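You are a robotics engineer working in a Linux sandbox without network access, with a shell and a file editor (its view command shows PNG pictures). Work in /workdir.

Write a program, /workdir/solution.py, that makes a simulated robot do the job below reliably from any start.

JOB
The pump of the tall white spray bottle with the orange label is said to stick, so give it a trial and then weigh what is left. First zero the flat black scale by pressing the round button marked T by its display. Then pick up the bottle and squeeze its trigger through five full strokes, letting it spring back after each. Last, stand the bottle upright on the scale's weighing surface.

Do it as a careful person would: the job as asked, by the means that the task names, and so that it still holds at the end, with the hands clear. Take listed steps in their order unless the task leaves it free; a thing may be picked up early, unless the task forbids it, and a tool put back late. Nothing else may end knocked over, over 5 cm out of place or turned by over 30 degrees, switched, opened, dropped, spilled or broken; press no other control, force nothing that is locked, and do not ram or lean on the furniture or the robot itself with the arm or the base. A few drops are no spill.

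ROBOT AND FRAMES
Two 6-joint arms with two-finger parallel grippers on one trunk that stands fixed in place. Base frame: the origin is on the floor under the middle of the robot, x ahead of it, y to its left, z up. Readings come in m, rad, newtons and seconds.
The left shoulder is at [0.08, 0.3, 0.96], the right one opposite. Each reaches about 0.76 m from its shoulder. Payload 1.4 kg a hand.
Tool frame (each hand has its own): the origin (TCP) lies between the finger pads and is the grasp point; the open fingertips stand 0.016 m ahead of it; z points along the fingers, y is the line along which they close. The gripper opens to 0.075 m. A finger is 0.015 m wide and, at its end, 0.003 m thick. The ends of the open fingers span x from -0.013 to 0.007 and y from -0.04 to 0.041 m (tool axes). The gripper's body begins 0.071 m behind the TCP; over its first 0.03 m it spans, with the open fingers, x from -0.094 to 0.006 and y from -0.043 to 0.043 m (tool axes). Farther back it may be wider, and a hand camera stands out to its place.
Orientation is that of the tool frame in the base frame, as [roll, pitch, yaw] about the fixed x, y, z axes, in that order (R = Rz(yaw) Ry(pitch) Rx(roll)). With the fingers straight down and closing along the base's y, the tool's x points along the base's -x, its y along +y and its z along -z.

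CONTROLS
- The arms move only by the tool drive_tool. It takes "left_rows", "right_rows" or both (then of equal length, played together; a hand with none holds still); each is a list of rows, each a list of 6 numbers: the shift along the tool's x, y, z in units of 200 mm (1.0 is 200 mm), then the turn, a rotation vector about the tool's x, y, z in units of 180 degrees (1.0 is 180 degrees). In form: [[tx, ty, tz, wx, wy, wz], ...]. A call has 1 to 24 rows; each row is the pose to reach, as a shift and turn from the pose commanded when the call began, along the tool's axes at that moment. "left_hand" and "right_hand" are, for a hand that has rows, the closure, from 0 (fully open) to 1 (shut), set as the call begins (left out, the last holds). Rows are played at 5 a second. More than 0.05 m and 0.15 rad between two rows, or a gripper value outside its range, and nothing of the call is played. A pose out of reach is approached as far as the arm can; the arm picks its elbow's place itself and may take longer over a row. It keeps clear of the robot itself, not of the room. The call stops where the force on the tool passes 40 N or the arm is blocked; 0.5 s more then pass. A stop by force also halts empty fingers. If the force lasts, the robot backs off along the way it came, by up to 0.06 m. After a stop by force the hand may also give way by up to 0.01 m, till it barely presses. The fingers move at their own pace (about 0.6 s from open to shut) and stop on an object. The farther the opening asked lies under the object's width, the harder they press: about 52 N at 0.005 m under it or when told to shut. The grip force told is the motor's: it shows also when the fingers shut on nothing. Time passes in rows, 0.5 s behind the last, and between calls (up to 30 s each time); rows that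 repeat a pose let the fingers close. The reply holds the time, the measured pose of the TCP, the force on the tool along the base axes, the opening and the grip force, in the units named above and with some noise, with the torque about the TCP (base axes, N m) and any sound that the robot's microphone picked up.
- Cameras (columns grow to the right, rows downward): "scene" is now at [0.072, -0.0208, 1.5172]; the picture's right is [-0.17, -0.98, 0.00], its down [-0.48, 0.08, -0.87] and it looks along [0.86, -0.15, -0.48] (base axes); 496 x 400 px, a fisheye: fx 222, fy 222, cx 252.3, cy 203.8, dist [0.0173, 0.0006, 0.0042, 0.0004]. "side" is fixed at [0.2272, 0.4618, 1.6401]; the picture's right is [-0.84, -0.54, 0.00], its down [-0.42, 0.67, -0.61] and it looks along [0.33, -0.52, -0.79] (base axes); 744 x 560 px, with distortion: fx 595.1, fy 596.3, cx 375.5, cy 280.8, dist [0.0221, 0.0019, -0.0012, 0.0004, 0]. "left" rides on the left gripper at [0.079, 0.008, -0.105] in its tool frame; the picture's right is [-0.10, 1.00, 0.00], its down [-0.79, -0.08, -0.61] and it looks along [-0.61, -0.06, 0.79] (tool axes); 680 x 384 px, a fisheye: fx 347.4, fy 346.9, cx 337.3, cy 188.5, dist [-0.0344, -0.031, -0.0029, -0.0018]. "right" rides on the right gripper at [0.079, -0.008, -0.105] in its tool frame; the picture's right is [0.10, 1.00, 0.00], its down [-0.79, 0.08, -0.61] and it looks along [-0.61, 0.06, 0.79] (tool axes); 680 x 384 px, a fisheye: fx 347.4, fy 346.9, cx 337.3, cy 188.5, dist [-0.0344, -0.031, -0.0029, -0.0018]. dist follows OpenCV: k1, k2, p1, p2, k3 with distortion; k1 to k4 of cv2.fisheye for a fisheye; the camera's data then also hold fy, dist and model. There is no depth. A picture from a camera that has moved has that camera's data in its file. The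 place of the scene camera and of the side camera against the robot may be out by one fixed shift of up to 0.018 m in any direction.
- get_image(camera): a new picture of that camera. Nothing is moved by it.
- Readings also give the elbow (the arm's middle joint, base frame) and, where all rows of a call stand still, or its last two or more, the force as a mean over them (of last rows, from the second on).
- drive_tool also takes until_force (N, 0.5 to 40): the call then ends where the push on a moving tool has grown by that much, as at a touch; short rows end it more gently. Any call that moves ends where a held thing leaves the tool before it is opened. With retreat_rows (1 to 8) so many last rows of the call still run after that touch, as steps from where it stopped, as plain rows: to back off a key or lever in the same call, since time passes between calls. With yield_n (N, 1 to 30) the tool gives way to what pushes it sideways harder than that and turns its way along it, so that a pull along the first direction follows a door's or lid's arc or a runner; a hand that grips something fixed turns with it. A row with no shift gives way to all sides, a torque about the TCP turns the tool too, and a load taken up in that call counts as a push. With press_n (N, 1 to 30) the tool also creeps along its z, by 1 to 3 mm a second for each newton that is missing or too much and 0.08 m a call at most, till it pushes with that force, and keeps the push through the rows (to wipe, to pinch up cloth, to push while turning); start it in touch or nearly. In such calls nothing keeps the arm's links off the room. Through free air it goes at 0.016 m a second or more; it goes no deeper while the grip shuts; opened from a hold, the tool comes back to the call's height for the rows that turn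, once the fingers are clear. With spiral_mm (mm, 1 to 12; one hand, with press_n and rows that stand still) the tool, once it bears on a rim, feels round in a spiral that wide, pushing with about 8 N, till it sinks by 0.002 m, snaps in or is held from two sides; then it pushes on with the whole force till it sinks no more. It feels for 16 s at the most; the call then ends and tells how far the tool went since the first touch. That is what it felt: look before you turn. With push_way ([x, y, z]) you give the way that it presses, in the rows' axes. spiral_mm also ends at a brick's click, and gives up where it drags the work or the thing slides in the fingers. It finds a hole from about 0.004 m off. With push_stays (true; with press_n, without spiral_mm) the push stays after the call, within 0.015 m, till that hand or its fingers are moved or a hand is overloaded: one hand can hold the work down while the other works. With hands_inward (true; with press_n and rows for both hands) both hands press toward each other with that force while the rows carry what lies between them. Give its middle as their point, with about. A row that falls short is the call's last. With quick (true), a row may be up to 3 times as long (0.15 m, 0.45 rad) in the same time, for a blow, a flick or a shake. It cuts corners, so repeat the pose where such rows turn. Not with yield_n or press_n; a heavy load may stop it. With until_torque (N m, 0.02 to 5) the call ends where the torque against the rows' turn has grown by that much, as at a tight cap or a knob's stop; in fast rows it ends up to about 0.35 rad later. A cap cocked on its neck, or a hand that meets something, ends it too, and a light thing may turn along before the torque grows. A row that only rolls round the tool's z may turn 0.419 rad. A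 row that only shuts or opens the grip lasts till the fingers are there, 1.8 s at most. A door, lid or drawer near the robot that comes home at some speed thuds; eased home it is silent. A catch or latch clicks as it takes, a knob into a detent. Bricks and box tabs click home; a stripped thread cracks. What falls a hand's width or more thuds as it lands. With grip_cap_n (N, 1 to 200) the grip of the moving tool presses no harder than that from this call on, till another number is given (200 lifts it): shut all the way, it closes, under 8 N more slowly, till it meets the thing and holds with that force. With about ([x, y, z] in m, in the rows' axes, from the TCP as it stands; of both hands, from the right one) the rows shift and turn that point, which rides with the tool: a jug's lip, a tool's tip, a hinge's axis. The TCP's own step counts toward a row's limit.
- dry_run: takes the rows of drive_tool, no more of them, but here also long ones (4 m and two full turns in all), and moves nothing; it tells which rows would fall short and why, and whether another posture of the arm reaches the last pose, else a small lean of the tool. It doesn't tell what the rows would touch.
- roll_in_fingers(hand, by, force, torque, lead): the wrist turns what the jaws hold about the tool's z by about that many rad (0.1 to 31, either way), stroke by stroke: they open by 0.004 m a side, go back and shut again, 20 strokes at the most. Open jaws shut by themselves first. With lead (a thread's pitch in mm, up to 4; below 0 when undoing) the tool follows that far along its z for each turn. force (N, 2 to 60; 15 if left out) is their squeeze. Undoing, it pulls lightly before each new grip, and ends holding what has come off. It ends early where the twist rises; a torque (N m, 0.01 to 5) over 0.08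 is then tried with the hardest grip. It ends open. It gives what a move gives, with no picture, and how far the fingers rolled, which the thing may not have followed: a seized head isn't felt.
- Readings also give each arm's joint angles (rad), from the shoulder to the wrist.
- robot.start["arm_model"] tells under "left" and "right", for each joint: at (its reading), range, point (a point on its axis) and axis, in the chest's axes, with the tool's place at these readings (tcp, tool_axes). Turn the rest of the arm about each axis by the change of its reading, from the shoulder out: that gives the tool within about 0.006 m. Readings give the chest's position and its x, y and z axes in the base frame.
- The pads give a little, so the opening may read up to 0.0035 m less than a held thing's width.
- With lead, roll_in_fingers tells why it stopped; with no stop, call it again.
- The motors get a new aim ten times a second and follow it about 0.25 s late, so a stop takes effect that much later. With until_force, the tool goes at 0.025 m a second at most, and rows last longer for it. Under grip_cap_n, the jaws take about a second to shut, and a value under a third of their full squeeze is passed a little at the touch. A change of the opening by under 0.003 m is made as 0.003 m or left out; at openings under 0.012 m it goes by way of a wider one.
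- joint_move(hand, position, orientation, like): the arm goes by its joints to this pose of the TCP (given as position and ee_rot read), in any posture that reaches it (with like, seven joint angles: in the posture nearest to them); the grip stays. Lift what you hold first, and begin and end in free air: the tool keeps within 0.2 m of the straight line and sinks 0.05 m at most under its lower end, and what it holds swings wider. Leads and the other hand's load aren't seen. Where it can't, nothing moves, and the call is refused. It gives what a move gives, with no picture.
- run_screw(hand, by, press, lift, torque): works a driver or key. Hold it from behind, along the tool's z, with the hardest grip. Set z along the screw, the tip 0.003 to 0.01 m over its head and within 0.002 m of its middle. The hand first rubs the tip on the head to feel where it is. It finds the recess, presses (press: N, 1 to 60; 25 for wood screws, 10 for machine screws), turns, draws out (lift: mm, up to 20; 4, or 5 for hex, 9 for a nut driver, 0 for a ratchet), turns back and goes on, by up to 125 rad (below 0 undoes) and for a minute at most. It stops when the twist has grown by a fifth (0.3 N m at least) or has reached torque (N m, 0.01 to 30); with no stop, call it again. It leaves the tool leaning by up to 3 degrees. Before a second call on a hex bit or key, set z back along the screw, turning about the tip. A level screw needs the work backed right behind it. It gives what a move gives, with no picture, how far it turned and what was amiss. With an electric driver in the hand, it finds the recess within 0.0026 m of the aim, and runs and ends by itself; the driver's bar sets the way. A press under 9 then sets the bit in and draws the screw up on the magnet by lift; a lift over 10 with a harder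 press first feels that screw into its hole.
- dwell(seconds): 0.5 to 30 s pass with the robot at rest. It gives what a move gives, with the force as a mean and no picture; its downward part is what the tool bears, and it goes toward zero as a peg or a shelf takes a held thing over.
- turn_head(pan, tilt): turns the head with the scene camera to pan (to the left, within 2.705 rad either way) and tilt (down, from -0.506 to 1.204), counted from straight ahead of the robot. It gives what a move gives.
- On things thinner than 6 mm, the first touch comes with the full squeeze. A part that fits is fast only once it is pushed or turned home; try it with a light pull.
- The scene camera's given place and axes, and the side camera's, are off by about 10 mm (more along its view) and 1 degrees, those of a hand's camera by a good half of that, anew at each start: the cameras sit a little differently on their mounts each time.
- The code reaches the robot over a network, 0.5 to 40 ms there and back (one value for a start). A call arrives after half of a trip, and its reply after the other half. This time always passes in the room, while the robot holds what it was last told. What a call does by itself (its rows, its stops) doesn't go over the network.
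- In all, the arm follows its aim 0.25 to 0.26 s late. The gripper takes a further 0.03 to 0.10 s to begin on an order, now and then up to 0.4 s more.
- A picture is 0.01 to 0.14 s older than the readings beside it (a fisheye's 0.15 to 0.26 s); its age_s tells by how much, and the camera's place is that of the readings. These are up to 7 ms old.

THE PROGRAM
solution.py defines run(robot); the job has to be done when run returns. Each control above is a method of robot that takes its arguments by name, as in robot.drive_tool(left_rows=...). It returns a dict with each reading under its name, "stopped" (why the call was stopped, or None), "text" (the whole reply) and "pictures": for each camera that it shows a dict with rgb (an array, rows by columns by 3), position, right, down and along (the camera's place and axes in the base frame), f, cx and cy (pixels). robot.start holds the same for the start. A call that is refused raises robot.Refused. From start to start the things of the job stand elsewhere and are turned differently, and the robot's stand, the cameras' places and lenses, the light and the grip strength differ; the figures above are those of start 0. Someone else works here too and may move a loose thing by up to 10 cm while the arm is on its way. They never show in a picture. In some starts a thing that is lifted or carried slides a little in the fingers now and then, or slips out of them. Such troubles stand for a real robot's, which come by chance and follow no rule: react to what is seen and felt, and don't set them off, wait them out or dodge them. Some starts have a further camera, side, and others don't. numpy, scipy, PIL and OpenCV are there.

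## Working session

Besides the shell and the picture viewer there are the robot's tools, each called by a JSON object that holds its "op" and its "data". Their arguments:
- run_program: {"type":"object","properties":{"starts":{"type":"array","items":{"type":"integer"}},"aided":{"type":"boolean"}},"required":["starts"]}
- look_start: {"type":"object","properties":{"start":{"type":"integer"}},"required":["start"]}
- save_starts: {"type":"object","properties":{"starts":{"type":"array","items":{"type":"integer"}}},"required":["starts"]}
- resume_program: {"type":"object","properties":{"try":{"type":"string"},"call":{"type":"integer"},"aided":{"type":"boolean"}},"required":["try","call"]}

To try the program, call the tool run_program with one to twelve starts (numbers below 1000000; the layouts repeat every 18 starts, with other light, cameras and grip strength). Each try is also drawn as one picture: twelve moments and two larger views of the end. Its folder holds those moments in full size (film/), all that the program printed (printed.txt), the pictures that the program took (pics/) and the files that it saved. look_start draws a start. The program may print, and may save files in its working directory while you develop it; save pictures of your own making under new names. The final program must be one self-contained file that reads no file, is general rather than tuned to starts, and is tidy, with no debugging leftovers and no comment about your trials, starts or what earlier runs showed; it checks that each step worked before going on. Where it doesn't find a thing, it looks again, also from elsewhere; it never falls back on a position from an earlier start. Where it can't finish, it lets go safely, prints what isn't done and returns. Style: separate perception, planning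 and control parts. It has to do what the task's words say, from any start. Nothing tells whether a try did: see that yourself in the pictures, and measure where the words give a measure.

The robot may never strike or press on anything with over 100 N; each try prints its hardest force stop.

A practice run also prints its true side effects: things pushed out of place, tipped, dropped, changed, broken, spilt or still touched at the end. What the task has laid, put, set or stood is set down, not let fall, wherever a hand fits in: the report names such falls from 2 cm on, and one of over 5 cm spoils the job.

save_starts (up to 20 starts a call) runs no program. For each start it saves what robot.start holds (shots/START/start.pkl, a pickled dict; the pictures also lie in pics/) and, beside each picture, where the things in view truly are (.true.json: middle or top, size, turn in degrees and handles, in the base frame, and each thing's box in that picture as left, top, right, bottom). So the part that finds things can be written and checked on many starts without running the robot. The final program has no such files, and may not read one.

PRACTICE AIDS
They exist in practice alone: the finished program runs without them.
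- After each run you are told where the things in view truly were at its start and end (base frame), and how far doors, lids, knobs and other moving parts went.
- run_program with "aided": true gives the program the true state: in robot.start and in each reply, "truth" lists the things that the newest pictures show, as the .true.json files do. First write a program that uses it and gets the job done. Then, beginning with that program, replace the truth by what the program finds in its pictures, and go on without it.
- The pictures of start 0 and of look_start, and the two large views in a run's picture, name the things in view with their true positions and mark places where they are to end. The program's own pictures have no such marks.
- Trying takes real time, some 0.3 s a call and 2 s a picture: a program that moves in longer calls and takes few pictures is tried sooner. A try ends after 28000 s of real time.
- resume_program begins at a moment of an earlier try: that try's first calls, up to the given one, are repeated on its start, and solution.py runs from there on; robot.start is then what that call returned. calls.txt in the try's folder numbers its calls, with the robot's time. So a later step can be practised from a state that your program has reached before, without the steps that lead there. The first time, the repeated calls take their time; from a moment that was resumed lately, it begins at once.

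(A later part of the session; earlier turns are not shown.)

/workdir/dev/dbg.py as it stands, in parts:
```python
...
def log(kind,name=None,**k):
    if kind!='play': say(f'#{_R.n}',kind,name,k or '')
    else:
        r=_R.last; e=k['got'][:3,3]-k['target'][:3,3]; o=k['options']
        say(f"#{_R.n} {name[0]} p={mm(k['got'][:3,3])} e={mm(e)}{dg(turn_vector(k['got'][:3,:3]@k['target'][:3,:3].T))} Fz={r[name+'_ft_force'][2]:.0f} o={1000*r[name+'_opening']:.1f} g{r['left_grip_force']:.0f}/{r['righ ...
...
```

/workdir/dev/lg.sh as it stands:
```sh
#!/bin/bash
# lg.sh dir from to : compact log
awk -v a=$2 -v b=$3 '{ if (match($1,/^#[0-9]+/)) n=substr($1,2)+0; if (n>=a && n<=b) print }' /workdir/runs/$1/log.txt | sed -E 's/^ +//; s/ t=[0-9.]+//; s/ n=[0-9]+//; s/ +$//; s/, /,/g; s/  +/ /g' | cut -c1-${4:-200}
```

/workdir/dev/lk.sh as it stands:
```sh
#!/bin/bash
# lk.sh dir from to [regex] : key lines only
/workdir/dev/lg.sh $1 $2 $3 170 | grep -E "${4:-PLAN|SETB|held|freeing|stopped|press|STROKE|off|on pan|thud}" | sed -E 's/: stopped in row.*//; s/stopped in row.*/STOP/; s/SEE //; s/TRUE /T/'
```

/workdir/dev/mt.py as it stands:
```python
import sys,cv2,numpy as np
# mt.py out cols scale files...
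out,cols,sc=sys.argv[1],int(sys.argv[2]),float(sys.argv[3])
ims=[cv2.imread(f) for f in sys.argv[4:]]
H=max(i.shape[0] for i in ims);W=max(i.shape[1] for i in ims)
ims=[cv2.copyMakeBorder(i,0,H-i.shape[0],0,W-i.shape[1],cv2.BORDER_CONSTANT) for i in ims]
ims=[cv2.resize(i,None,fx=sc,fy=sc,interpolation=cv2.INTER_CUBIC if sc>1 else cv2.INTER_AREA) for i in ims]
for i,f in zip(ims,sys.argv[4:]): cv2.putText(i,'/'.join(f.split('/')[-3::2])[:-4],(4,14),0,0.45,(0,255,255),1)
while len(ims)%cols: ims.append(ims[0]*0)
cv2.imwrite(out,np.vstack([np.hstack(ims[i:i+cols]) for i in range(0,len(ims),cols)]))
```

{"op": "run_program", "data": {"starts": [504,505,506,508,510,511,515,517,518,520]}}

```text
start 504: the program ran to its end; ended at 525 s after 298 calls; force stops 0; side effects: none; picture: runs/029_start504/film.png
truly, at the start (base frame, m): parts scale tare button middle [0.579, 0.045, 0.879], slid to -0.0 (shut 0.0, open 0.002); spray bottle middle [0.587, -0.079, 0.995], turned 82.0 degrees; spray bottle trigger middle [0.582, -0.116, 1.085], turned to -0.0 degrees (shut 0.0, open 20.0); parts scale pan top [0.683, 0.1, 0.878], turned -90.0 degrees; big nut middle [0.6, 0.48, 0.864], turned -50.0 degrees; long bolt middle [0.641, 0.531, 0.865], turned 20.0 degrees; parts scale middle [0.665, 0.1, 0.869], turned -90.0 degrees; big nut middle [0.692, 0.505, 0.864], turned -70.0 degrees; big nut middle [0.71, 0.485, 0.864], turned -90.0 degrees; vice screw bar middle [0.46, 0.7, 0.906], turned to 0.0 degrees (shut 0.0, open 200.0); long bolt middle [0.697, 0.568, 0.865], turned -138.0 degrees; right workbench drawer middle [0.779, -0.369, 0.735], slid to 0.0 (shut 0.0, open 0.544); wire brush middle [0.806, 0.27, 0.88], turned -88.0 degrees; long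 bolt middle [0.748, 0.518, 0.865], turned -98.0 degrees; left workbench drawer middle [0.779, 0.369, 0.735], slid to 0.0 (shut 0.0, open 0.544); vice jaw middle [0.535, 0.7, 0.93], slid to 0.0 (shut 0.0, open 0.08)
truly, at the end (base frame, m): parts scale tare button middle [0.579, 0.045, 0.879], slid to -0.0 (shut 0.0, open 0.002); spray bottle middle [0.695, 0.104, 1.013], turned 169.0 degrees; spray bottle trigger middle [0.731, 0.097, 1.103], turned to -0.0 degrees (shut 0.0, open 20.0); parts scale pan top [0.683, 0.1, 0.878], turned -90.0 degrees; big nut middle [0.6, 0.48, 0.864], turned -50.0 degrees; long bolt middle [0.641, 0.531, 0.865], turned 20.0 degrees; parts scale middle [0.665, 0.1, 0.869], turned -90.0 degrees; vice screw bar middle [0.46, 0.7, 0.906], turned to 0.0 degrees (shut 0.0, open 200.0)
truly, parts that move: parts scale tare button slides from 0 (shut) to 2 (open) mm: -0 at the start, -0 to 2 on the way, -0 at the end; spray bottle trigger turns from 0 (shut) to 20 (open) degrees: -0 at the start, -0 to 20 on the way, -0 at the end; vice screw bar turns from 0 (shut) to 200 (open) degrees: 0 at the start, 0 to 0 on the way, 0 at the end; right workbench drawer slides from 0 (shut) to 544 (open) mm: 0 at the start, 0 to 0 on the way, 0 at the end; left workbench drawer slides from 0 (shut) to 544 (open) mm: 0 at the start, 0 to 0 on the way, 0 at the end; vice jaw slides from 0 (shut) to 80 (open) mm: 0 at the start, 0 to 0 on the way, 0 at the end; started nail slides from 0 (shut) to 24 (open) mm: 0 at the start, 0 to 0 on the way, 0 at the end; bracket bolt turns from 0 (shut) to 200 (open) degrees: 0 at the start, 0 to 0 on the way, 0 at the end
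Setback: the scale is not where it was expected
Setback: the T does not show on the button
Setback: the scale is not where it was expected
Setback: the scale is not where it was expected
Setback: the scale is not where it was expected
Setback: the scale is not where it was expected
Setback: the scale is not where it was expected
Setback: the scale is not where it was expected
Setback: the left arm was stopped: stopped in row 7 (left hand): the held thing left the tool; the commanded pose is now the measured one
Done.
calls 298 t=525 cpu=154

start 505: the program ran to its end; ended at 246 s after 144 calls; force stops 0; side effects: none; picture: runs/029_start505/film.png
truly, at the start (base frame, m): parts scale tare button middle [0.579, 0.045, 0.879], slid to -0.0 (shut 0.0, open 0.002); spray bottle middle [0.634, -0.199, 0.995], turned -106.0 degrees; spray bottle trigger middle [0.644, -0.163, 1.085], turned to -0.0 degrees (shut 0.0, open 20.0); parts scale pan top [0.683, 0.1, 0.878], turned -90.0 degrees; big nut middle [0.6, 0.48, 0.864], turned -50.0 degrees; parts scale middle [0.665, 0.1, 0.869], turned -90.0 degrees; long bolt middle [0.641, 0.531, 0.865], turned 20.0 degrees; big nut middle [0.692, 0.505, 0.864], turned -70.0 degrees; big nut middle [0.71, 0.485, 0.864], turned -90.0 degrees; long bolt middle [0.697, 0.568, 0.865], turned -138.0 degrees; wire brush middle [0.806, 0.27, 0.88], turned -88.0 degrees; long bolt middle [0.748, 0.518, 0.865], turned -98.0 degrees; left workbench drawer middle [0.779, 0.369, 0.735], slid to 0.0 (shut 0.0, open 0.544); right workbench drawer middle [0.779, -0.369, 0.735], slid to 0.0 (shut 0.0, open 0.544); vice jaw middle [0.535, 0.7, 0.93], slid to 0.0 (shut 0.0, open 0.08); cross screwdriver middle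 [0.825, -0.38, 0.875], turned 98.0 degrees
truly, at the end (base frame, m): parts scale tare button middle [0.579, 0.045, 0.879], slid to -0.0 (shut 0.0, open 0.002); spray bottle middle [0.685, 0.102, 1.013], turned 161.0 degrees; spray bottle trigger middle [0.72, 0.09, 1.103], turned to -0.0 degrees (shut 0.0, open 20.0); parts scale pan top [0.683, 0.1, 0.878], turned -90.0 degrees; big nut middle [0.6, 0.48, 0.864], turned -50.0 degrees; long bolt middle [0.641, 0.531, 0.865], turned 20.0 degrees; parts scale middle [0.665, 0.1, 0.869], turned -90.0 degrees
truly, parts that move: parts scale tare button slides from 0 (shut) to 2 (open) mm: -0 at the start, -0 to 2 on the way, -0 at the end; spray bottle trigger turns from 0 (shut) to 20 (open) degrees: -0 at the start, -0 to 20 on the way, -0 at the end; left workbench drawer slides from 0 (shut) to 544 (open) mm: 0 at the start, 0 to 0 on the way, 0 at the end; right workbench drawer slides from 0 (shut) to 544 (open) mm: 0 at the start, 0 to 0 on the way, 0 at the end; vice jaw slides from 0 (shut) to 80 (open) mm: 0 at the start, 0 to 0 on the way, 0 at the end; vice screw bar turns from 0 (shut) to 200 (open) degrees: 0 at the start, 0 to 0 on the way, 0 at the end; bracket bolt turns from 0 (shut) to 200 (open) degrees: 0 at the start, 0 to 0 on the way, 0 at the end; started screw turns from 0 (shut) to 1656 (open) degrees: 0 at the start, 0 to 0 on the way, 0 at the end
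Done.
calls 144 t=246 cpu=56

start 506: the program ran to its end; ended at 332 s after 198 calls; force stops 0; side effects: none; picture: runs/029_start506/film.png
truly, at the start (base frame, m): parts scale tare button middle [0.529, 0.045, 0.879], slid to -0.0 (shut 0.0, open 0.002); spray bottle middle [0.611, -0.135, 0.995], turned -24.0 degrees; spray bottle trigger middle [0.577, -0.12, 1.085], turned to -0.0 degrees (shut 0.0, open 20.0); parts scale pan top [0.633, 0.1, 0.878], turned -90.0 degrees; big nut middle [0.55, 0.48, 0.864], turned -50.0 degrees; parts scale middle [0.615, 0.1, 0.869], turned -90.0 degrees; long bolt middle [0.591, 0.531, 0.865], turned 20.0 degrees; big nut middle [0.642, 0.505, 0.864], turned -70.0 degrees; big nut middle [0.66, 0.485, 0.864], turned -90.0 degrees; wire brush middle [0.756, 0.27, 0.88], turned -88.0 degrees; right workbench drawer middle [0.729, -0.369, 0.735], slid to 0.0 (shut 0.0, open 0.544); long bolt middle [0.647, 0.568, 0.865], turned -138.0 degrees; left workbench drawer middle [0.729, 0.369, 0.735], slid to 0.0 (shut 0.0, open 0.544); long bolt middle [0.698, 0.518, 0.865], turned -98.0 degrees; cross screwdriver middle [0.775, -0.38, 0.875], turned 98.0 degrees; hammer middle [0.798, -0.09, 0.876], turned -93.0 degrees
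truly, at the end (base frame, m): parts scale tare button middle [0.529, 0.045, 0.879], slid to -0.0 (shut 0.0, open 0.002); spray bottle middle [0.637, 0.101, 1.013], turned 161.0 degrees; spray bottle trigger middle [0.671, 0.089, 1.103], turned to -0.0 degrees (shut 0.0, open 20.0); parts scale pan top [0.633, 0.1, 0.878], turned -90.0 degrees; big nut middle [0.55, 0.48, 0.864], turned -50.0 degrees; long bolt middle [0.591, 0.531, 0.865], turned 20.0 degrees; parts scale middle [0.615, 0.1, 0.869], turned -90.0 degrees; big nut middle [0.642, 0.505, 0.864], turned -70.0 degrees; big nut middle [0.66, 0.485, 0.864], turned -90.0 degrees
truly, parts that move: parts scale tare button slides from 0 (shut) to 2 (open) mm: -0 at the start, -0 to 2 on the way, -0 at the end; spray bottle trigger turns from 0 (shut) to 20 (open) degrees: -0 at the start, -0 to 20 on the way, -0 at the end; right workbench drawer slides from 0 (shut) to 544 (open) mm: 0 at the start, 0 to 0 on the way, 0 at the end; left workbench drawer slides from 0 (shut) to 544 (open) mm: 0 at the start, 0 to 0 on the way, 0 at the end; vice jaw slides from 0 (shut) to 80 (open) mm: 0 at the start, 0 to 0 on the way, 0 at the end; vice screw bar turns from 0 (shut) to 200 (open) degrees: 0 at the start, 0 to 0 on the way, 0 at the end; bracket bolt turns from 0 (shut) to 200 (open) degrees: 0 at the start, 0 to 0 on the way, 0 at the end; started nail slides from 0 (shut) to 24 (open) mm: 0 at the start, 0 to 0 on the way, 0 at the end
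Setback: the left arm was stopped: stopped in row 7 (left hand): the held thing left the tool; the commanded pose is now the measured one
Done.
calls 198 t=332 cpu=78

start 508: the program ran to its end; ended at 285 s after 165 calls; force stops 0; side effects: none; picture: runs/029_start508/film.png
truly, at the start (base frame, m): parts scale tare button middle [0.529, 0.045, 0.879], slid to -0.0 (shut 0.0, open 0.002); spray bottle middle [0.566, -0.223, 0.995], turned 33.0 degrees; spray bottle trigger middle [0.535, -0.243, 1.085], turned to -0.0 degrees (shut 0.0, open 20.0); parts scale pan top [0.633, 0.1, 0.878], turned -90.0 degrees; big nut middle [0.55, 0.48, 0.864], turned -50.0 degrees; parts scale middle [0.615, 0.1, 0.869], turned -90.0 degrees; long bolt middle [0.591, 0.531, 0.865], turned 20.0 degrees; big nut middle [0.642, 0.505, 0.864], turned -70.0 degrees; big nut middle [0.66, 0.485, 0.864], turned -90.0 degrees; wire brush middle [0.756, 0.27, 0.88], turned -88.0 degrees; left workbench drawer middle [0.729, 0.369, 0.735], slid to 0.0 (shut 0.0, open 0.544); long bolt middle [0.647, 0.568, 0.865], turned -138.0 degrees; right workbench drawer middle [0.729, -0.369, 0.735], slid to 0.0 (shut 0.0, open 0.544); long bolt middle [0.698, 0.518, 0.865], turned -98.0 degrees; cross screwdriver middle [0.775, -0.38, 0.875], turned 98.0 degrees; hammer middle [0.798, -0.09, 0.876], turned -93.0 degrees
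truly, at the end (base frame, m): parts scale tare button middle [0.529, 0.045, 0.879], slid to -0.0 (shut 0.0, open 0.002); spray bottle middle [0.638, 0.103, 1.013], turned 161.0 degrees; spray bottle trigger middle [0.673, 0.092, 1.103], turned to -0.0 degrees (shut 0.0, open 20.0); parts scale pan top [0.633, 0.1, 0.878], turned -90.0 degrees; big nut middle [0.55, 0.48, 0.864], turned -50.0 degrees; parts scale middle [0.615, 0.1, 0.869], turned -90.0 degrees; long bolt middle [0.591, 0.531, 0.865], turned 20.0 degrees; big nut middle [0.642, 0.505, 0.864], turned -70.0 degrees; big nut middle [0.66, 0.485, 0.864], turned -90.0 degrees
truly, parts that move: parts scale tare button slides from 0 (shut) to 2 (open) mm: -0 at the start, -0 to 2 on the way, -0 at the end; spray bottle trigger turns from 0 (shut) to 20 (open) degrees: -0 at the start, -0 to 20 on the way, -0 at the end; left workbench drawer slides from 0 (shut) to 544 (open) mm: 0 at the start, 0 to 0 on the way, 0 at the end; right workbench drawer slides from 0 (shut) to 544 (open) mm: 0 at the start, 0 to 0 on the way, 0 at the end; vice jaw slides from 0 (shut) to 80 (open) mm: 0 at the start, 0 to 0 on the way, 0 at the end; vice screw bar turns from 0 (shut) to 200 (open) degrees: 0 at the start, 0 to 0 on the way, 0 at the end; bracket bolt turns from 0 (shut) to 200 (open) degrees: 0 at the start, 0 to 0 on the way, 0 at the end; started nail slides from 0 (shut) to 24 (open) mm: 0 at the start, 0 to 0 on the way, 0 at the end
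Done.
calls 165 t=284 cpu=78

start 510: the program ran to its end; ended at 258 s after 147 calls; force stops 0; side effects: none; picture: runs/029_start510/film.png
truly, at the start (base frame, m): parts scale tare button middle [0.529, -0.005, 0.879], slid to -0.0 (shut 0.0, open 0.002); spray bottle middle [0.643, -0.188, 0.995], turned 151.0 degrees; spray bottle trigger middle [0.675, -0.206, 1.085], turned to -0.0 degrees (shut 0.0, open 20.0); parts scale pan top [0.633, 0.05, 0.878], turned -90.0 degrees; long bolt middle [0.591, 0.481, 0.865], turned 20.0 degrees; big nut middle [0.642, 0.455, 0.864], turned -70.0 degrees; big nut middle [0.66, 0.435, 0.864], turned -90.0 degrees; long bolt middle [0.647, 0.518, 0.865], turned -138.0 degrees; parts scale middle [0.615, 0.05, 0.869], turned -90.0 degrees; long bolt middle [0.698, 0.468, 0.865], turned -98.0 degrees; vice jaw middle [0.485, 0.65, 0.93], slid to 0.0 (shut 0.0, open 0.08); left workbench drawer middle [0.729, 0.319, 0.735], slid to 0.0 (shut 0.0, open 0.544); wire brush middle [0.756, 0.22, 0.88], turned -88.0 degrees; right workbench drawer middle [0.729, -0.419, 0.735], slid to 0.0 (shut 0.0, open 0.544); long bolt middle [0.732, 0.498, 0.865], turned -76.0 degrees; hammer middle [0.798, -0.14, 0.876], turned -93.0 degrees
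truly, at the end (base frame, m): parts scale tare button middle [0.529, -0.005, 0.879], slid to -0.0 (shut 0.0, open 0.002); spray bottle middle [0.637, 0.053, 1.013], turned 161.0 degrees; spray bottle trigger middle [0.672, 0.041, 1.103], turned to -0.0 degrees (shut 0.0, open 20.0); parts scale pan top [0.633, 0.05, 0.878], turned -90.0 degrees; big nut middle [0.55, 0.43, 0.864], turned -50.0 degrees; long bolt middle [0.591, 0.481, 0.865], turned 20.0 degrees; big nut middle [0.642, 0.455, 0.864], turned -70.0 degrees; big nut middle [0.66, 0.435, 0.864], turned -90.0 degrees; parts scale middle [0.615, 0.05, 0.869], turned -90.0 degrees; long bolt middle [0.647, 0.518, 0.865], turned -138.0 degrees; long bolt middle [0.698, 0.468, 0.865], turned -98.0 degrees
truly, parts that move: parts scale tare button slides from 0 (shut) to 2 (open) mm: -0 at the start, -0 to 2 on the way, -0 at the end; spray bottle trigger turns from 0 (shut) to 20 (open) degrees: -0 at the start, -0 to 20 on the way, -0 at the end; vice jaw slides from 0 (shut) to 80 (open) mm: 0 at the start, 0 to 0 on the way, 0 at the end; left workbench drawer slides from 0 (shut) to 544 (open) mm: 0 at the start, 0 to 0 on the way, 0 at the end; right workbench drawer slides from 0 (shut) to 544 (open) mm: 0 at the start, 0 to 0 on the way, 0 at the end; vice screw bar turns from 0 (shut) to 200 (open) degrees: 0 at the start, 0 to 0 on the way, 0 at the end; started screw turns from 0 (shut) to 1656 (open) degrees: 0 at the start, 0 to 0 on the way, 0 at the end; started nail slides from 0 (shut) to 24 (open) mm: 0 at the start, 0 to 0 on the way, 0 at the end
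Done.
calls 147 t=258 cpu=63

start 511: the program ran to its end; ended at 275 s after 153 calls; force stops 0; side effects: none; picture: runs/029_start511/film.png
truly, at the start (base frame, m): parts scale tare button middle [0.579, -0.005, 0.879], slid to -0.0 (shut 0.0, open 0.002); spray bottle middle [0.643, -0.144, 0.995], turned 175.0 degrees; spray bottle trigger middle [0.68, -0.148, 1.085], turned to -0.0 degrees (shut 0.0, open 20.0); parts scale pan top [0.683, 0.05, 0.878], turned -90.0 degrees; big nut middle [0.6, 0.43, 0.864], turned -50.0 degrees; long bolt middle [0.641, 0.481, 0.865], turned 20.0 degrees; big nut middle [0.692, 0.455, 0.864], turned -70.0 degrees; big nut middle [0.71, 0.435, 0.864], turned -90.0 degrees; vice screw bar middle [0.46, 0.65, 0.906], turned to 0.0 degrees (shut 0.0, open 200.0); parts scale middle [0.665, 0.05, 0.869], turned -90.0 degrees; vice jaw middle [0.535, 0.65, 0.93], slid to 0.0 (shut 0.0, open 0.08); long bolt middle [0.748, 0.468, 0.865], turned -98.0 degrees; left workbench drawer middle [0.779, 0.319, 0.735], slid to 0.0 (shut 0.0, open 0.544); right workbench drawer middle [0.779, -0.419, 0.735], slid to 0.0 (shut 0.0, open 0.544); wire brush middle [0.806, 0.22, 0.88], turned -88.0 degrees; long bolt middle [0.782, 0.498, 0.865], turned -76.0 degrees
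truly, at the end (base frame, m): parts scale tare button middle [0.579, -0.005, 0.879], slid to -0.0 (shut 0.0, open 0.002); spray bottle middle [0.693, 0.053, 1.013], turned 160.0 degrees; spray bottle trigger middle [0.728, 0.04, 1.103], turned to -0.0 degrees (shut 0.0, open 20.0); parts scale pan top [0.683, 0.05, 0.878], turned -90.0 degrees; big nut middle [0.6, 0.43, 0.864], turned -50.0 degrees; long bolt middle [0.641, 0.481, 0.865], turned 20.0 degrees; vice jaw middle [0.535, 0.65, 0.93], slid to 0.0 (shut 0.0, open 0.08); big nut middle [0.692, 0.455, 0.864], turned -70.0 degrees
truly, parts that move: parts scale tare button slides from 0 (shut) to 2 (open) mm: -0 at the start, -0 to 2 on the way, -0 at the end; spray bottle trigger turns from 0 (shut) to 20 (open) degrees: -0 at the start, -0 to 20 on the way, -0 at the end; vice screw bar turns from 0 (shut) to 200 (open) degrees: 0 at the start, 0 to 0 on the way, 0 at the end; vice jaw slides from 0 (shut) to 80 (open) mm: 0 at the start, 0 to 0 on the way, 0 at the end; left workbench drawer slides from 0 (shut) to 544 (open) mm: 0 at the start, 0 to 0 on the way, 0 at the end; right workbench drawer slides from 0 (shut) to 544 (open) mm: 0 at the start, 0 to 0 on the way, 0 at the end; bracket bolt turns from 0 (shut) to 200 (open) degrees: 0 at the start, 0 to 0 on the way, 0 at the end; started nail slides from 0 (shut) to 24 (open) mm: 0 at the start, 0 to 0 on the way, 0 at the end
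Done.
calls 153 t=275 cpu=76

start 515: the program ran to its end; ended at 259 s after 146 calls; force stops 0; side effects: none; picture: runs/029_start515/film.png
truly, at the start (base frame, m): parts scale tare button middle [0.529, 0.045, 0.879], slid to -0.0 (shut 0.0, open 0.002); spray bottle middle [0.556, -0.068, 0.995], turned 10.0 degrees; spray bottle trigger middle [0.519, -0.075, 1.085], turned to -0.0 degrees (shut 0.0, open 20.0); parts scale pan top [0.633, 0.1, 0.878], turned -90.0 degrees; big nut middle [0.55, 0.48, 0.864], turned -50.0 degrees; parts scale middle [0.615, 0.1, 0.869], turned -90.0 degrees; long bolt middle [0.591, 0.531, 0.865], turned 20.0 degrees; big nut middle [0.642, 0.505, 0.864], turned -70.0 degrees; big nut middle [0.66, 0.485, 0.864], turned -90.0 degrees; wire brush middle [0.756, 0.27, 0.88], turned -88.0 degrees; right workbench drawer middle [0.729, -0.369, 0.735], slid to 0.0 (shut 0.0, open 0.544); left workbench drawer middle [0.729, 0.369, 0.735], slid to 0.0 (shut 0.0, open 0.544); long bolt middle [0.647, 0.568, 0.865], turned -138.0 degrees; long bolt middle [0.698, 0.518, 0.865], turned -98.0 degrees; cross screwdriver middle [0.775, -0.38, 0.875], turned 98.0 degrees; hammer middle [0.798, -0.09, 0.876], turned -93.0 degrees
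truly, at the end (base frame, m): parts scale tare button middle [0.529, 0.045, 0.879], slid to -0.0 (shut 0.0, open 0.002); spray bottle middle [0.639, 0.104, 1.013], turned 162.0 degrees; spray bottle trigger middle [0.673, 0.093, 1.103], turned to -0.0 degrees (shut 0.0, open 20.0); parts scale pan top [0.633, 0.1, 0.878], turned -90.0 degrees; big nut middle [0.55, 0.48, 0.864], turned -50.0 degrees; parts scale middle [0.615, 0.1, 0.869], turned -90.0 degrees; long bolt middle [0.591, 0.531, 0.865], turned 20.0 degrees; big nut middle [0.642, 0.505, 0.864], turned -70.0 degrees; big nut middle [0.66, 0.485, 0.864], turned -90.0 degrees; vice screw bar middle [0.41, 0.7, 0.906], turned to 0.0 degrees (shut 0.0, open 200.0); vice jaw middle [0.485, 0.7, 0.93], slid to 0.0 (shut 0.0, open 0.08)
truly, parts that move: parts scale tare button slides from 0 (shut) to 2 (open) mm: -0 at the start, -0 to 2 on the way, -0 at the end; spray bottle trigger turns from 0 (shut) to 20 (open) degrees: -0 at the start, -0 to 20 on the way, -0 at the end; right workbench drawer slides from 0 (shut) to 544 (open) mm: 0 at the start, 0 to 0 on the way, 0 at the end; left workbench drawer slides from 0 (shut) to 544 (open) mm: 0 at the start, 0 to 0 on the way, 0 at the end; vice jaw slides from 0 (shut) to 80 (open) mm: 0 at the start, 0 to 0 on the way, 0 at the end; vice screw bar turns from 0 (shut) to 200 (open) degrees: 0 at the start, 0 to 0 on the way, 0 at the end; bracket bolt turns from 0 (shut) to 200 (open) degrees: 0 at the start, 0 to 0 on the way, 0 at the end; started nail slides from 0 (shut) to 24 (open) mm: 0 at the start, 0 to 0 on the way, 0 at the end
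Setback: the bottle is not where it was expected
Done.
calls 146 t=259 cpu=66

start 517: the program ran to its end; ended at 313 s after 177 calls; force stops 0; side effects: none; picture: runs/029_start517/film.png
truly, at the start (base frame, m): parts scale tare button middle [0.579, 0.045, 0.879], slid to -0.0 (shut 0.0, open 0.002); spray bottle middle [0.568, -0.063, 0.995], turned -64.0 degrees; spray bottle trigger middle [0.552, -0.03, 1.085], turned to -0.0 degrees (shut 0.0, open 20.0); parts scale pan top [0.683, 0.1, 0.878], turned -90.0 degrees; big nut middle [0.6, 0.48, 0.864], turned -50.0 degrees; parts scale middle [0.665, 0.1, 0.869], turned -90.0 degrees; big nut middle [0.692, 0.505, 0.864], turned -70.0 degrees; big nut middle [0.71, 0.485, 0.864], turned -90.0 degrees; vice screw bar middle [0.46, 0.7, 0.906], turned to 0.0 degrees (shut 0.0, open 200.0); long bolt middle [0.697, 0.568, 0.865], turned -138.0 degrees; wire brush middle [0.806, 0.27, 0.88], turned -88.0 degrees; long bolt middle [0.748, 0.518, 0.865], turned -98.0 degrees; left workbench drawer middle [0.779, 0.369, 0.735], slid to 0.0 (shut 0.0, open 0.544); right workbench drawer middle [0.779, -0.369, 0.735], slid to 0.0 (shut 0.0, open 0.544); vice jaw middle [0.535, 0.7, 0.93], slid to 0.0 (shut 0.0, open 0.08); cross screwdriver middle [0.825, -0.38, 0.875], turned 98.0 degrees
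truly, at the end (base frame, m): parts scale tare button middle [0.579, 0.045, 0.879], slid to -0.0 (shut 0.0, open 0.002); spray bottle middle [0.69, 0.104, 1.013], turned 171.0 degrees; spray bottle trigger middle [0.726, 0.098, 1.103], turned to -0.0 degrees (shut 0.0, open 20.0); parts scale pan top [0.683, 0.1, 0.878], turned -90.0 degrees; big nut middle [0.6, 0.48, 0.864], turned -50.0 degrees; long bolt middle [0.641, 0.531, 0.865], turned 20.0 degrees; parts scale middle [0.665, 0.1, 0.869], turned -90.0 degrees; vice screw bar middle [0.46, 0.7, 0.906], turned to 0.0 degrees (shut 0.0, open 200.0)
truly, parts that move: parts scale tare button slides from 0 (shut) to 2 (open) mm: -0 at the start, -0 to 2 on the way, -0 at the end; spray bottle trigger turns from 0 (shut) to 20 (open) degrees: -0 at the start, -0 to 20 on the way, -0 at the end; vice screw bar turns from 0 (shut) to 200 (open) degrees: 0 at the start, 0 to 0 on the way, 0 at the end; left workbench drawer slides from 0 (shut) to 544 (open) mm: 0 at the start, 0 to 0 on the way, 0 at the end; right workbench drawer slides from 0 (shut) to 544 (open) mm: 0 at the start, 0 to 0 on the way, 0 at the end; vice jaw slides from 0 (shut) to 80 (open) mm: 0 at the start, 0 to 0 on the way, 0 at the end; bracket bolt turns from 0 (shut) to 200 (open) degrees: 0 at the start, 0 to 0 on the way, 0 at the end; started nail slides from 0 (shut) to 24 (open) mm: 0 at the start, 0 to 0 on the way, 0 at the end
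Setback: the bottle is not where it was expected
Done.
calls 177 t=314 cpu=86

start 518: the program ran to its end; ended at 299 s after 186 calls; force stops 0; side effects: none; picture: runs/029_start518/film.png
truly, at the start (base frame, m): parts scale tare button middle [0.529, -0.005, 0.879], slid to -0.0 (shut 0.0, open 0.002); spray bottle middle [0.554, -0.284, 0.995], turned -27.0 degrees; spray bottle trigger middle [0.521, -0.267, 1.085], turned to -0.0 degrees (shut 0.0, open 20.0); parts scale pan top [0.633, 0.05, 0.878], turned -90.0 degrees; big nut middle [0.55, 0.43, 0.864], turned -50.0 degrees; long bolt middle [0.591, 0.481, 0.865], turned 20.0 degrees; big nut middle [0.642, 0.455, 0.864], turned -70.0 degrees; big nut middle [0.66, 0.435, 0.864], turned -90.0 degrees; parts scale middle [0.615, 0.05, 0.869], turned -90.0 degrees; long bolt middle [0.647, 0.518, 0.865], turned -138.0 degrees; long bolt middle [0.698, 0.468, 0.865], turned -98.0 degrees; left workbench drawer middle [0.729, 0.319, 0.735], slid to 0.0 (shut 0.0, open 0.544); wire brush middle [0.756, 0.22, 0.88], turned -88.0 degrees; long bolt middle [0.732, 0.498, 0.865], turned -76.0 degrees; sprocket middle [0.8, 0.46, 0.868], turned -90.0 degrees; adjustable spanner middle [0.655, 0.665, 0.868], turned -87.0 degrees
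truly, at the end (base frame, m): parts scale tare button middle [0.529, -0.005, 0.879], slid to -0.0 (shut 0.0, open 0.002); spray bottle middle [0.637, 0.05, 1.013], turned 160.0 degrees; spray bottle trigger middle [0.671, 0.038, 1.103], turned to -0.0 degrees (shut 0.0, open 20.0); parts scale pan top [0.633, 0.05, 0.878], turned -90.0 degrees; big nut middle [0.55, 0.43, 0.864], turned -50.0 degrees; long bolt middle [0.591, 0.481, 0.865], turned 20.0 degrees; big nut middle [0.642, 0.455, 0.864], turned -70.0 degrees; big nut middle [0.66, 0.435, 0.864], turned -90.0 degrees; parts scale middle [0.615, 0.05, 0.869], turned -90.0 degrees; long bolt middle [0.647, 0.518, 0.865], turned -138.0 degrees; long bolt middle [0.698, 0.468, 0.865], turned -98.0 degrees
truly, parts that move: parts scale tare button slides from 0 (shut) to 2 (open) mm: -0 at the start, -0 to 2 on the way, -0 at the end; spray bottle trigger turns from 0 (shut) to 20 (open) degrees: -0 at the start, -0 to 20 on the way, -0 at the end; left workbench drawer slides from 0 (shut) to 544 (open) mm: 0 at the start, 0 to 0 on the way, 0 at the end; vice screw bar turns from 0 (shut) to 200 (open) degrees: 0 at the start, 0 to 0 on the way, 0 at the end; vice jaw slides from 0 (shut) to 80 (open) mm: 0 at the start, 0 to 0 on the way, 0 at the end; bracket bolt turns from 0 (shut) to 200 (open) degrees: 0 at the start, 0 to 0 on the way, 0 at the end; started screw turns from 0 (shut) to 1656 (open) degrees: 0 at the start, 0 to 0 on the way, 0 at the end; right workbench drawer slides from 0 (shut) to 544 (open) mm: 0 at the start, 0 to 0 on the way, 0 at the end
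Done.
calls 186 t=299 cpu=70

start 520: the program ran to its end; ended at 284 s after 174 calls; force stops 0; side effects: none; picture: runs/029_start520/film.png
truly, at the start (base frame, m): parts scale tare button middle [0.579, 0.095, 0.879], slid to -0.0 (shut 0.0, open 0.002); spray bottle middle [0.572, -0.087, 0.995], turned 1.0 degrees; spray bottle trigger middle [0.535, -0.088, 1.085], turned to -0.0 degrees (shut 0.0, open 20.0); parts scale pan top [0.683, 0.15, 0.878], turned -90.0 degrees; parts scale middle [0.665, 0.15, 0.869], turned -90.0 degrees; big nut middle [0.6, 0.53, 0.864], turned -50.0 degrees; long bolt middle [0.641, 0.581, 0.865], turned 20.0 degrees; big nut middle [0.692, 0.555, 0.864], turned -70.0 degrees; big nut middle [0.71, 0.535, 0.864], turned -90.0 degrees; right workbench drawer middle [0.779, -0.319, 0.735], slid to 0.0 (shut 0.0, open 0.544); wire brush middle [0.806, 0.32, 0.88], turned -88.0 degrees; left workbench drawer middle [0.779, 0.419, 0.735], slid to 0.0 (shut 0.0, open 0.544); cross screwdriver middle [0.825, -0.33, 0.875], turned 98.0 degrees; long bolt middle [0.697, 0.618, 0.865], turned -138.0 degrees; long bolt middle [0.748, 0.568, 0.865], turned -98.0 degrees
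truly, at the end (base frame, m): parts scale tare button middle [0.579, 0.095, 0.879], slid to -0.0 (shut 0.0, open 0.002); spray bottle middle [0.685, 0.154, 1.013], turned 172.0 degrees; spray bottle trigger middle [0.721, 0.149, 1.103], turned to -0.0 degrees (shut 0.0, open 20.0); parts scale pan top [0.683, 0.15, 0.878], turned -90.0 degrees; big nut middle [0.6, 0.53, 0.864], turned -50.0 degrees; parts scale middle [0.665, 0.15, 0.869], turned -90.0 degrees
truly, parts that move: parts scale tare button slides from 0 (shut) to 2 (open) mm: -0 at the start, -0 to 2 on the way, -0 at the end; spray bottle trigger turns from 0 (shut) to 20 (open) degrees: -0 at the start, -0 to 20 on the way, -0 at the end; right workbench drawer slides from 0 (shut) to 544 (open) mm: 0 at the start, 0 to 0 on the way, 0 at the end; left workbench drawer slides from 0 (shut) to 544 (open) mm: 0 at the start, 0 to 0 on the way, 0 at the end; bracket bolt turns from 0 (shut) to 200 (open) degrees: 0 at the start, 0 to 0 on the way, 0 at the end; started screw turns from 0 (shut) to 1656 (open) degrees: 0 at the start, 0 to 0 on the way, 0 at the end; started nail slides from 0 (shut) to 24 (open) mm: 0 at the start, 0 to 0 on the way, 0 at the end; ultrasonic bath power button slides from 0 (shut) to 2 (open) mm: -0 at the start, -0 to -0 on the way, -0 at the end
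Done.
calls 174 t=284 cpu=70
```

```bash
cd /workdir; dev/lk.sh 029_start504 0 110 'SEE scale|scenescale|SETB|press|mark' | cut -c1-90 | head -50; ls runs/029_start504/fit_*_scale.jpg | head -12 | xargs -n1 basename | tr '\n' ' '; for r in 515 517; do n=$(grep -m1 SETB runs/029_start$r/log.txt | sed -E 's/#([0-9]+).*/\1/'); echo; dev/lg.sh 029_start$r $((n-5)) $n 110; done
```

```text
#6 scenescale m=0.79 s=205 [580 64 864] up[-0 -0] h[1]
#8 press left[-56 40]
#11 scale m=0.62 s=780 [582 41 868] up[4 1] h[0]
#11 mark 0.91689587
#14 scale m=0.55 s=1023 [581 45 872] up[4 1] h[-0]
#14 mark 0.7635746
#16 scale m=0.40 s=819 [577 52 874] up[6 0] h[1]
#16 SETBACK the scale is not where it was expected
#20 scenescale m=0.79 s=202 [579 64 866] up[0 -0] h[1]
#22 press left[-56 40]
#25 scale m=0.61 s=784 [581 41 869] up[4 1] h[0]
#25 mark 0.8236251
#28 scale m=0.53 s=992 [581 45 872] up[5 1] h[0]
#28 mark 0.58155584
#33 scale m=0.36 s=714 [586 46 872] up[4 1] h[1]
#33 mark 0.3985839
#33 SETBACK the T does not show on the button
#37 scenescale m=0.79 s=202 [579 64 866] up[0 -0] h[1]
#39 press left[-56 40]
#42 scale m=0.62 s=793 [581 41 869] up[4 1] h[0]
#42 mark 0.9009223
#44 scale m=0.54 s=991 [581 44 872] up[4 1] h[-0]
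#44 mark 0.72161245
#47 scale m=0.38 s=813 [575 52 875] up[6 0] h[1]
#47 SETBACK the scale is not where it was expected
#51 scenescale m=0.79 s=202 [580 64 866] up[0 -0] h[1]
#53 press left[-56 40]
#56 scale m=0.61 s=783 [581 41 868] up[4 1] h[0]
#56 mark 0.6709118
#59 scale m=0.55 s=1009 [581 45 872] up[4 1] h[-0]
#59 mark 0.6688318
#62 scale m=0.37 s=782 [576 52 875] up[6 0] h[1]
#62 SETBACK the scale is not where it was expected
#66 scenescale m=0.79 s=202 [579 64 866] up[0 -0] h[1]
#68 press left[-56 40]
#71 scale m=0.62 s=794 [581 41 868] up[4 1] h[0]
#71 mark 0.77142096
#74 scale m=0.56 s=1031 [581 45 872] up[4 1] h[0]
#74 mark 0.71704245
#77 scale m=0.39 s=811 [576 52 875] up[6 0] h[1]
#77 SETBACK the scale is not where it was expected
#81 scenescale m=0.79 s=203 [579 64 866] up[0 -0] h[1]
#83 press left[-56 40]
#86 scale m=0.60 s=774 [581 41 868] up[4 1] h[0]
#86 mark 0.6754041
#89 scale m=0.53 s=991 [582 46 872] up[5 1] h[0]
#89 mark 0.6787276
#94 scale m=0.38 s=783 [576 52 875] up[6 0] h[1]
#94 SETBACK the scale is not where it was expected
#98 scenescale m=0.79 s=202 [580 64 866] up[0 -0] h[1]
fit_011_scale.jpg fit_014_scale.jpg fit_016_scale.jpg fit_025_scale.jpg fit_028_scale.jpg fit_033_scale.jpg fit_042_scale.jpg fit_044_scale.jpg fit_047_scale.jpg fit_056_scale.jpg fit_059_scale.jpg fit_062_scale.jpg 
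#39 l p=[546 -73 1071] e=[-1 -1 0][-0 0 -0] Fz=-0 o=32.1 g58/0
#40 SEE bottle m=0.35 s=250 [547 -78 1076] up[-3 1] h[-168]
#40 held [1 -6 195][2 0 0]
#41 l p=[554 -99 1072] e=[-4 -5 6][-3 -1 -11] Fz=-1 o=31.7 g59/0
#42 l p=[555 -100 1070] e=[-3 -7 3][-3 -1 -1] Fz=0 o=31.7 g58/0
#43 l p=[555 -97 1069] e=[-0 3 -1][1 0 1] Fz=-1 o=43.7 g0/0
#44 SEE bottle m=0.17 s=168 [553 -91 1077] up[-4 -1] h[-72]
#44 SETBACK the bottle is not where it was expected

#47 SEE bottle m=0.37 s=306 [576 -63 1055] up[1 5] h[118]
#47 tcp in bottle [-0 4 196][2 0 1]
#47 offset [-20 10]
#48 r p=[573 -65 1052] e=[-0 0 0][-0 -0 0] Fz=1 o=32.5 g0/56
#49 SEE bottle m=0.44 s=292 [576 -64 1055] up[1 4] h[117]
#49 held [1 3 196][0 0 0]
#50 r p=[608 -67 1054] e=[-1 4 5][0 -0 1] Fz=0 o=32.5 g0/55
#51 r p=[608 -68 1051] e=[0 -1 -3][-0 0 -0] Fz=0 o=44.5 g0/0
#52 SEE bottle m=0.19 s=266 [602 -61 1058] up[7 1] h[68]
#52 SETBACK the bottle is not where it was expected
```

```bash
cd /workdir && rm -f v/a.png; R=runs/029_start504; python3 dev/mt.py v/a.png 2 0.62 $R/fit_014_scale.jpg $R/fit_016_scale.jpg runs/029_start515/fit_044_bottle.jpg runs/029_start517/fit_052_bottle.jpg; echo "scale matches at the three press heights:"; for d in runs/018* runs/024* runs/029*; do echo -n "$(basename $d | cut -c10-) $(grep -m1 press $d/log.txt | sed -E 's/.*press //') $(grep -m3 'SEE scale' $d/log.txt | sed -E 's/.*m=([0-9.]+).*/\1/' | tr '\n' ' ')| "; done
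```

```text
scale matches at the three press heights:
399 left[-20 50]  0.78 0.76 0.62 | 404 left[-27 46]  0.83 0.78 0.64 | 407 left[-60 50]  0.71 0.72 0.64 | 408 left[-25 43]  0.73 0.79 0.65 | 409 left[-57 40]  0.70 0.68 0.61 | 410 right[32 50]  0.76 0.72 0.67 | 411 left[-30 50]  0.78 0.80 0.74 | 412 left[-23 50]  0.81 0.83 0.76 | 413 left[-24 43]  0.58 0.75 0.54 | 113 left[-24 55]  0.78 0.79 0.75 | 118 right[28 46]  0.67 0.72 0.67 | 315 left[-22 50]  0.75 0.79 0.67 | 404 left[-27 46]  0.83 0.79 0.63 | 409 left[-57 40]  0.70 0.67 0.59 | 413 left[-24 43]  0.59 0.76 0.53 | 504 left[-56 40]  0.62 0.55 0.40 | 505 left[-28 46]  0.80 0.76 0.60 | 506 left[-28 50]  0.76 0.78 0.75 | 508 left[-31 55]  0.82 0.82 0.78 | 510 right[32 50]  0.73 0.75 0.69 | 511 left[-30 46]  0.75 0.74 0.62 | 515 left[-59 50]  0.77 0.77 0.71 | 517 left[-58 40]  0.76 0.68 0.63 | 518 left[-33 50]  0.83 0.83 0.77 | 520 left[-21 50]  0.80 0.77 0.65 | 
```

View /workdir/v/a.png

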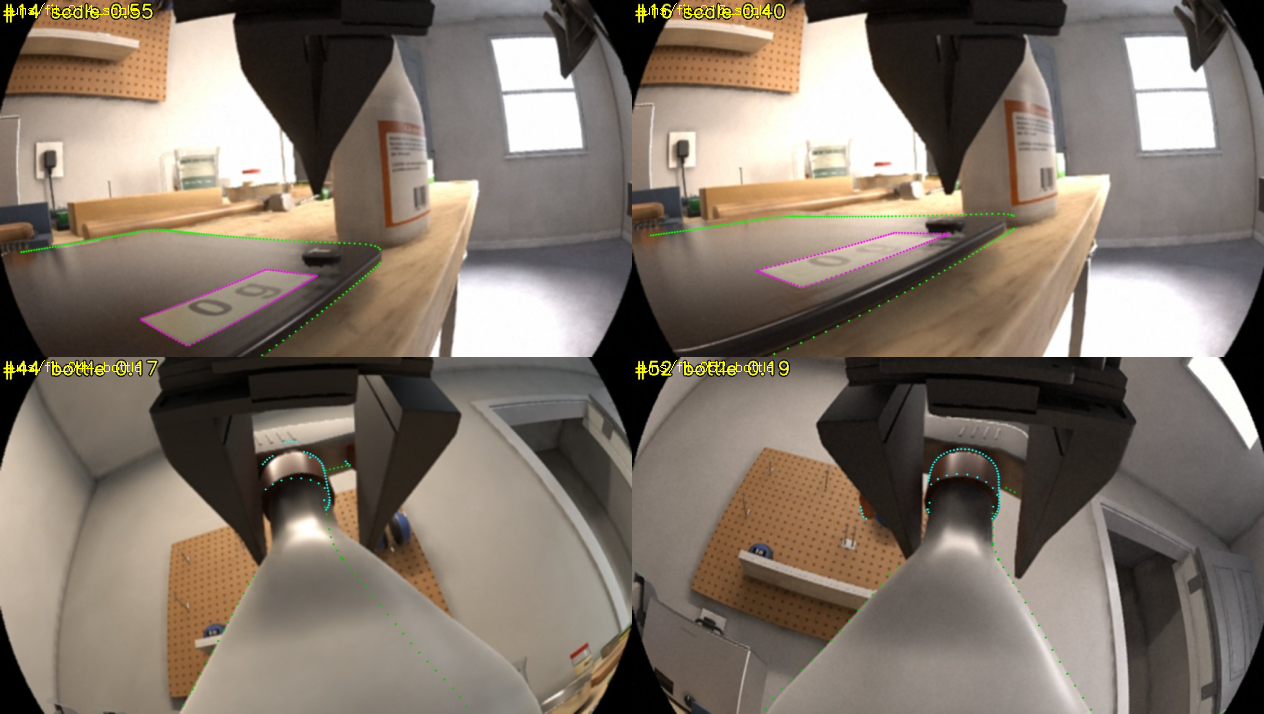

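```bash
cd /workdir && python3 - <<'E'
import glob,re,numpy as np
D=[]
for f in sorted(glob.glob('runs/01[2-8]*/log.txt')+glob.glob('runs/02[49]*/log.txt')):
    P=[re.search(r'SEE scale m=([\d.]+) s=\d+ \[(-?\d+) (-?\d+) (\d+)\]',l) for l in open(f)]
    P=[[float(x) for x in m.groups()] for m in P if m][:3]
    if len(P)==3: D.append(np.r_[np.array(P[2][1:])-P[1][1:],np.array(P[1][1:])-P[0][1:],P[0][0],P[1][0],P[2][0]])
D=np.array(D); print(len(D)); np.set_printoptions(precision=2,suppress=True)
print('mean',D.mean(0),'\nsd',D.std(0),'\nmin',D.min(0),'\nmax',D.max(0))
print(np.sort(np.linalg.norm(D[:,:2],axis=1))[-10:])
E
```

```text
45
mean [-0.38  0.64  0.47 -4.6   0.36 -1.47  0.73  0.76  0.67] 
sd [ 1.39  1.7   1.05 21.63  8.23  7.26  0.1   0.06  0.09] 
min [  -4.     -3.     -4.   -124.    -38.    -41.      0.33    0.55    0.4 ] 
max [ 3.    7.    2.   10.   37.    7.    0.84  0.83  0.82]
[2.83 3.   3.   3.16 3.16 3.16 3.61 3.61 3.61 8.06]
```

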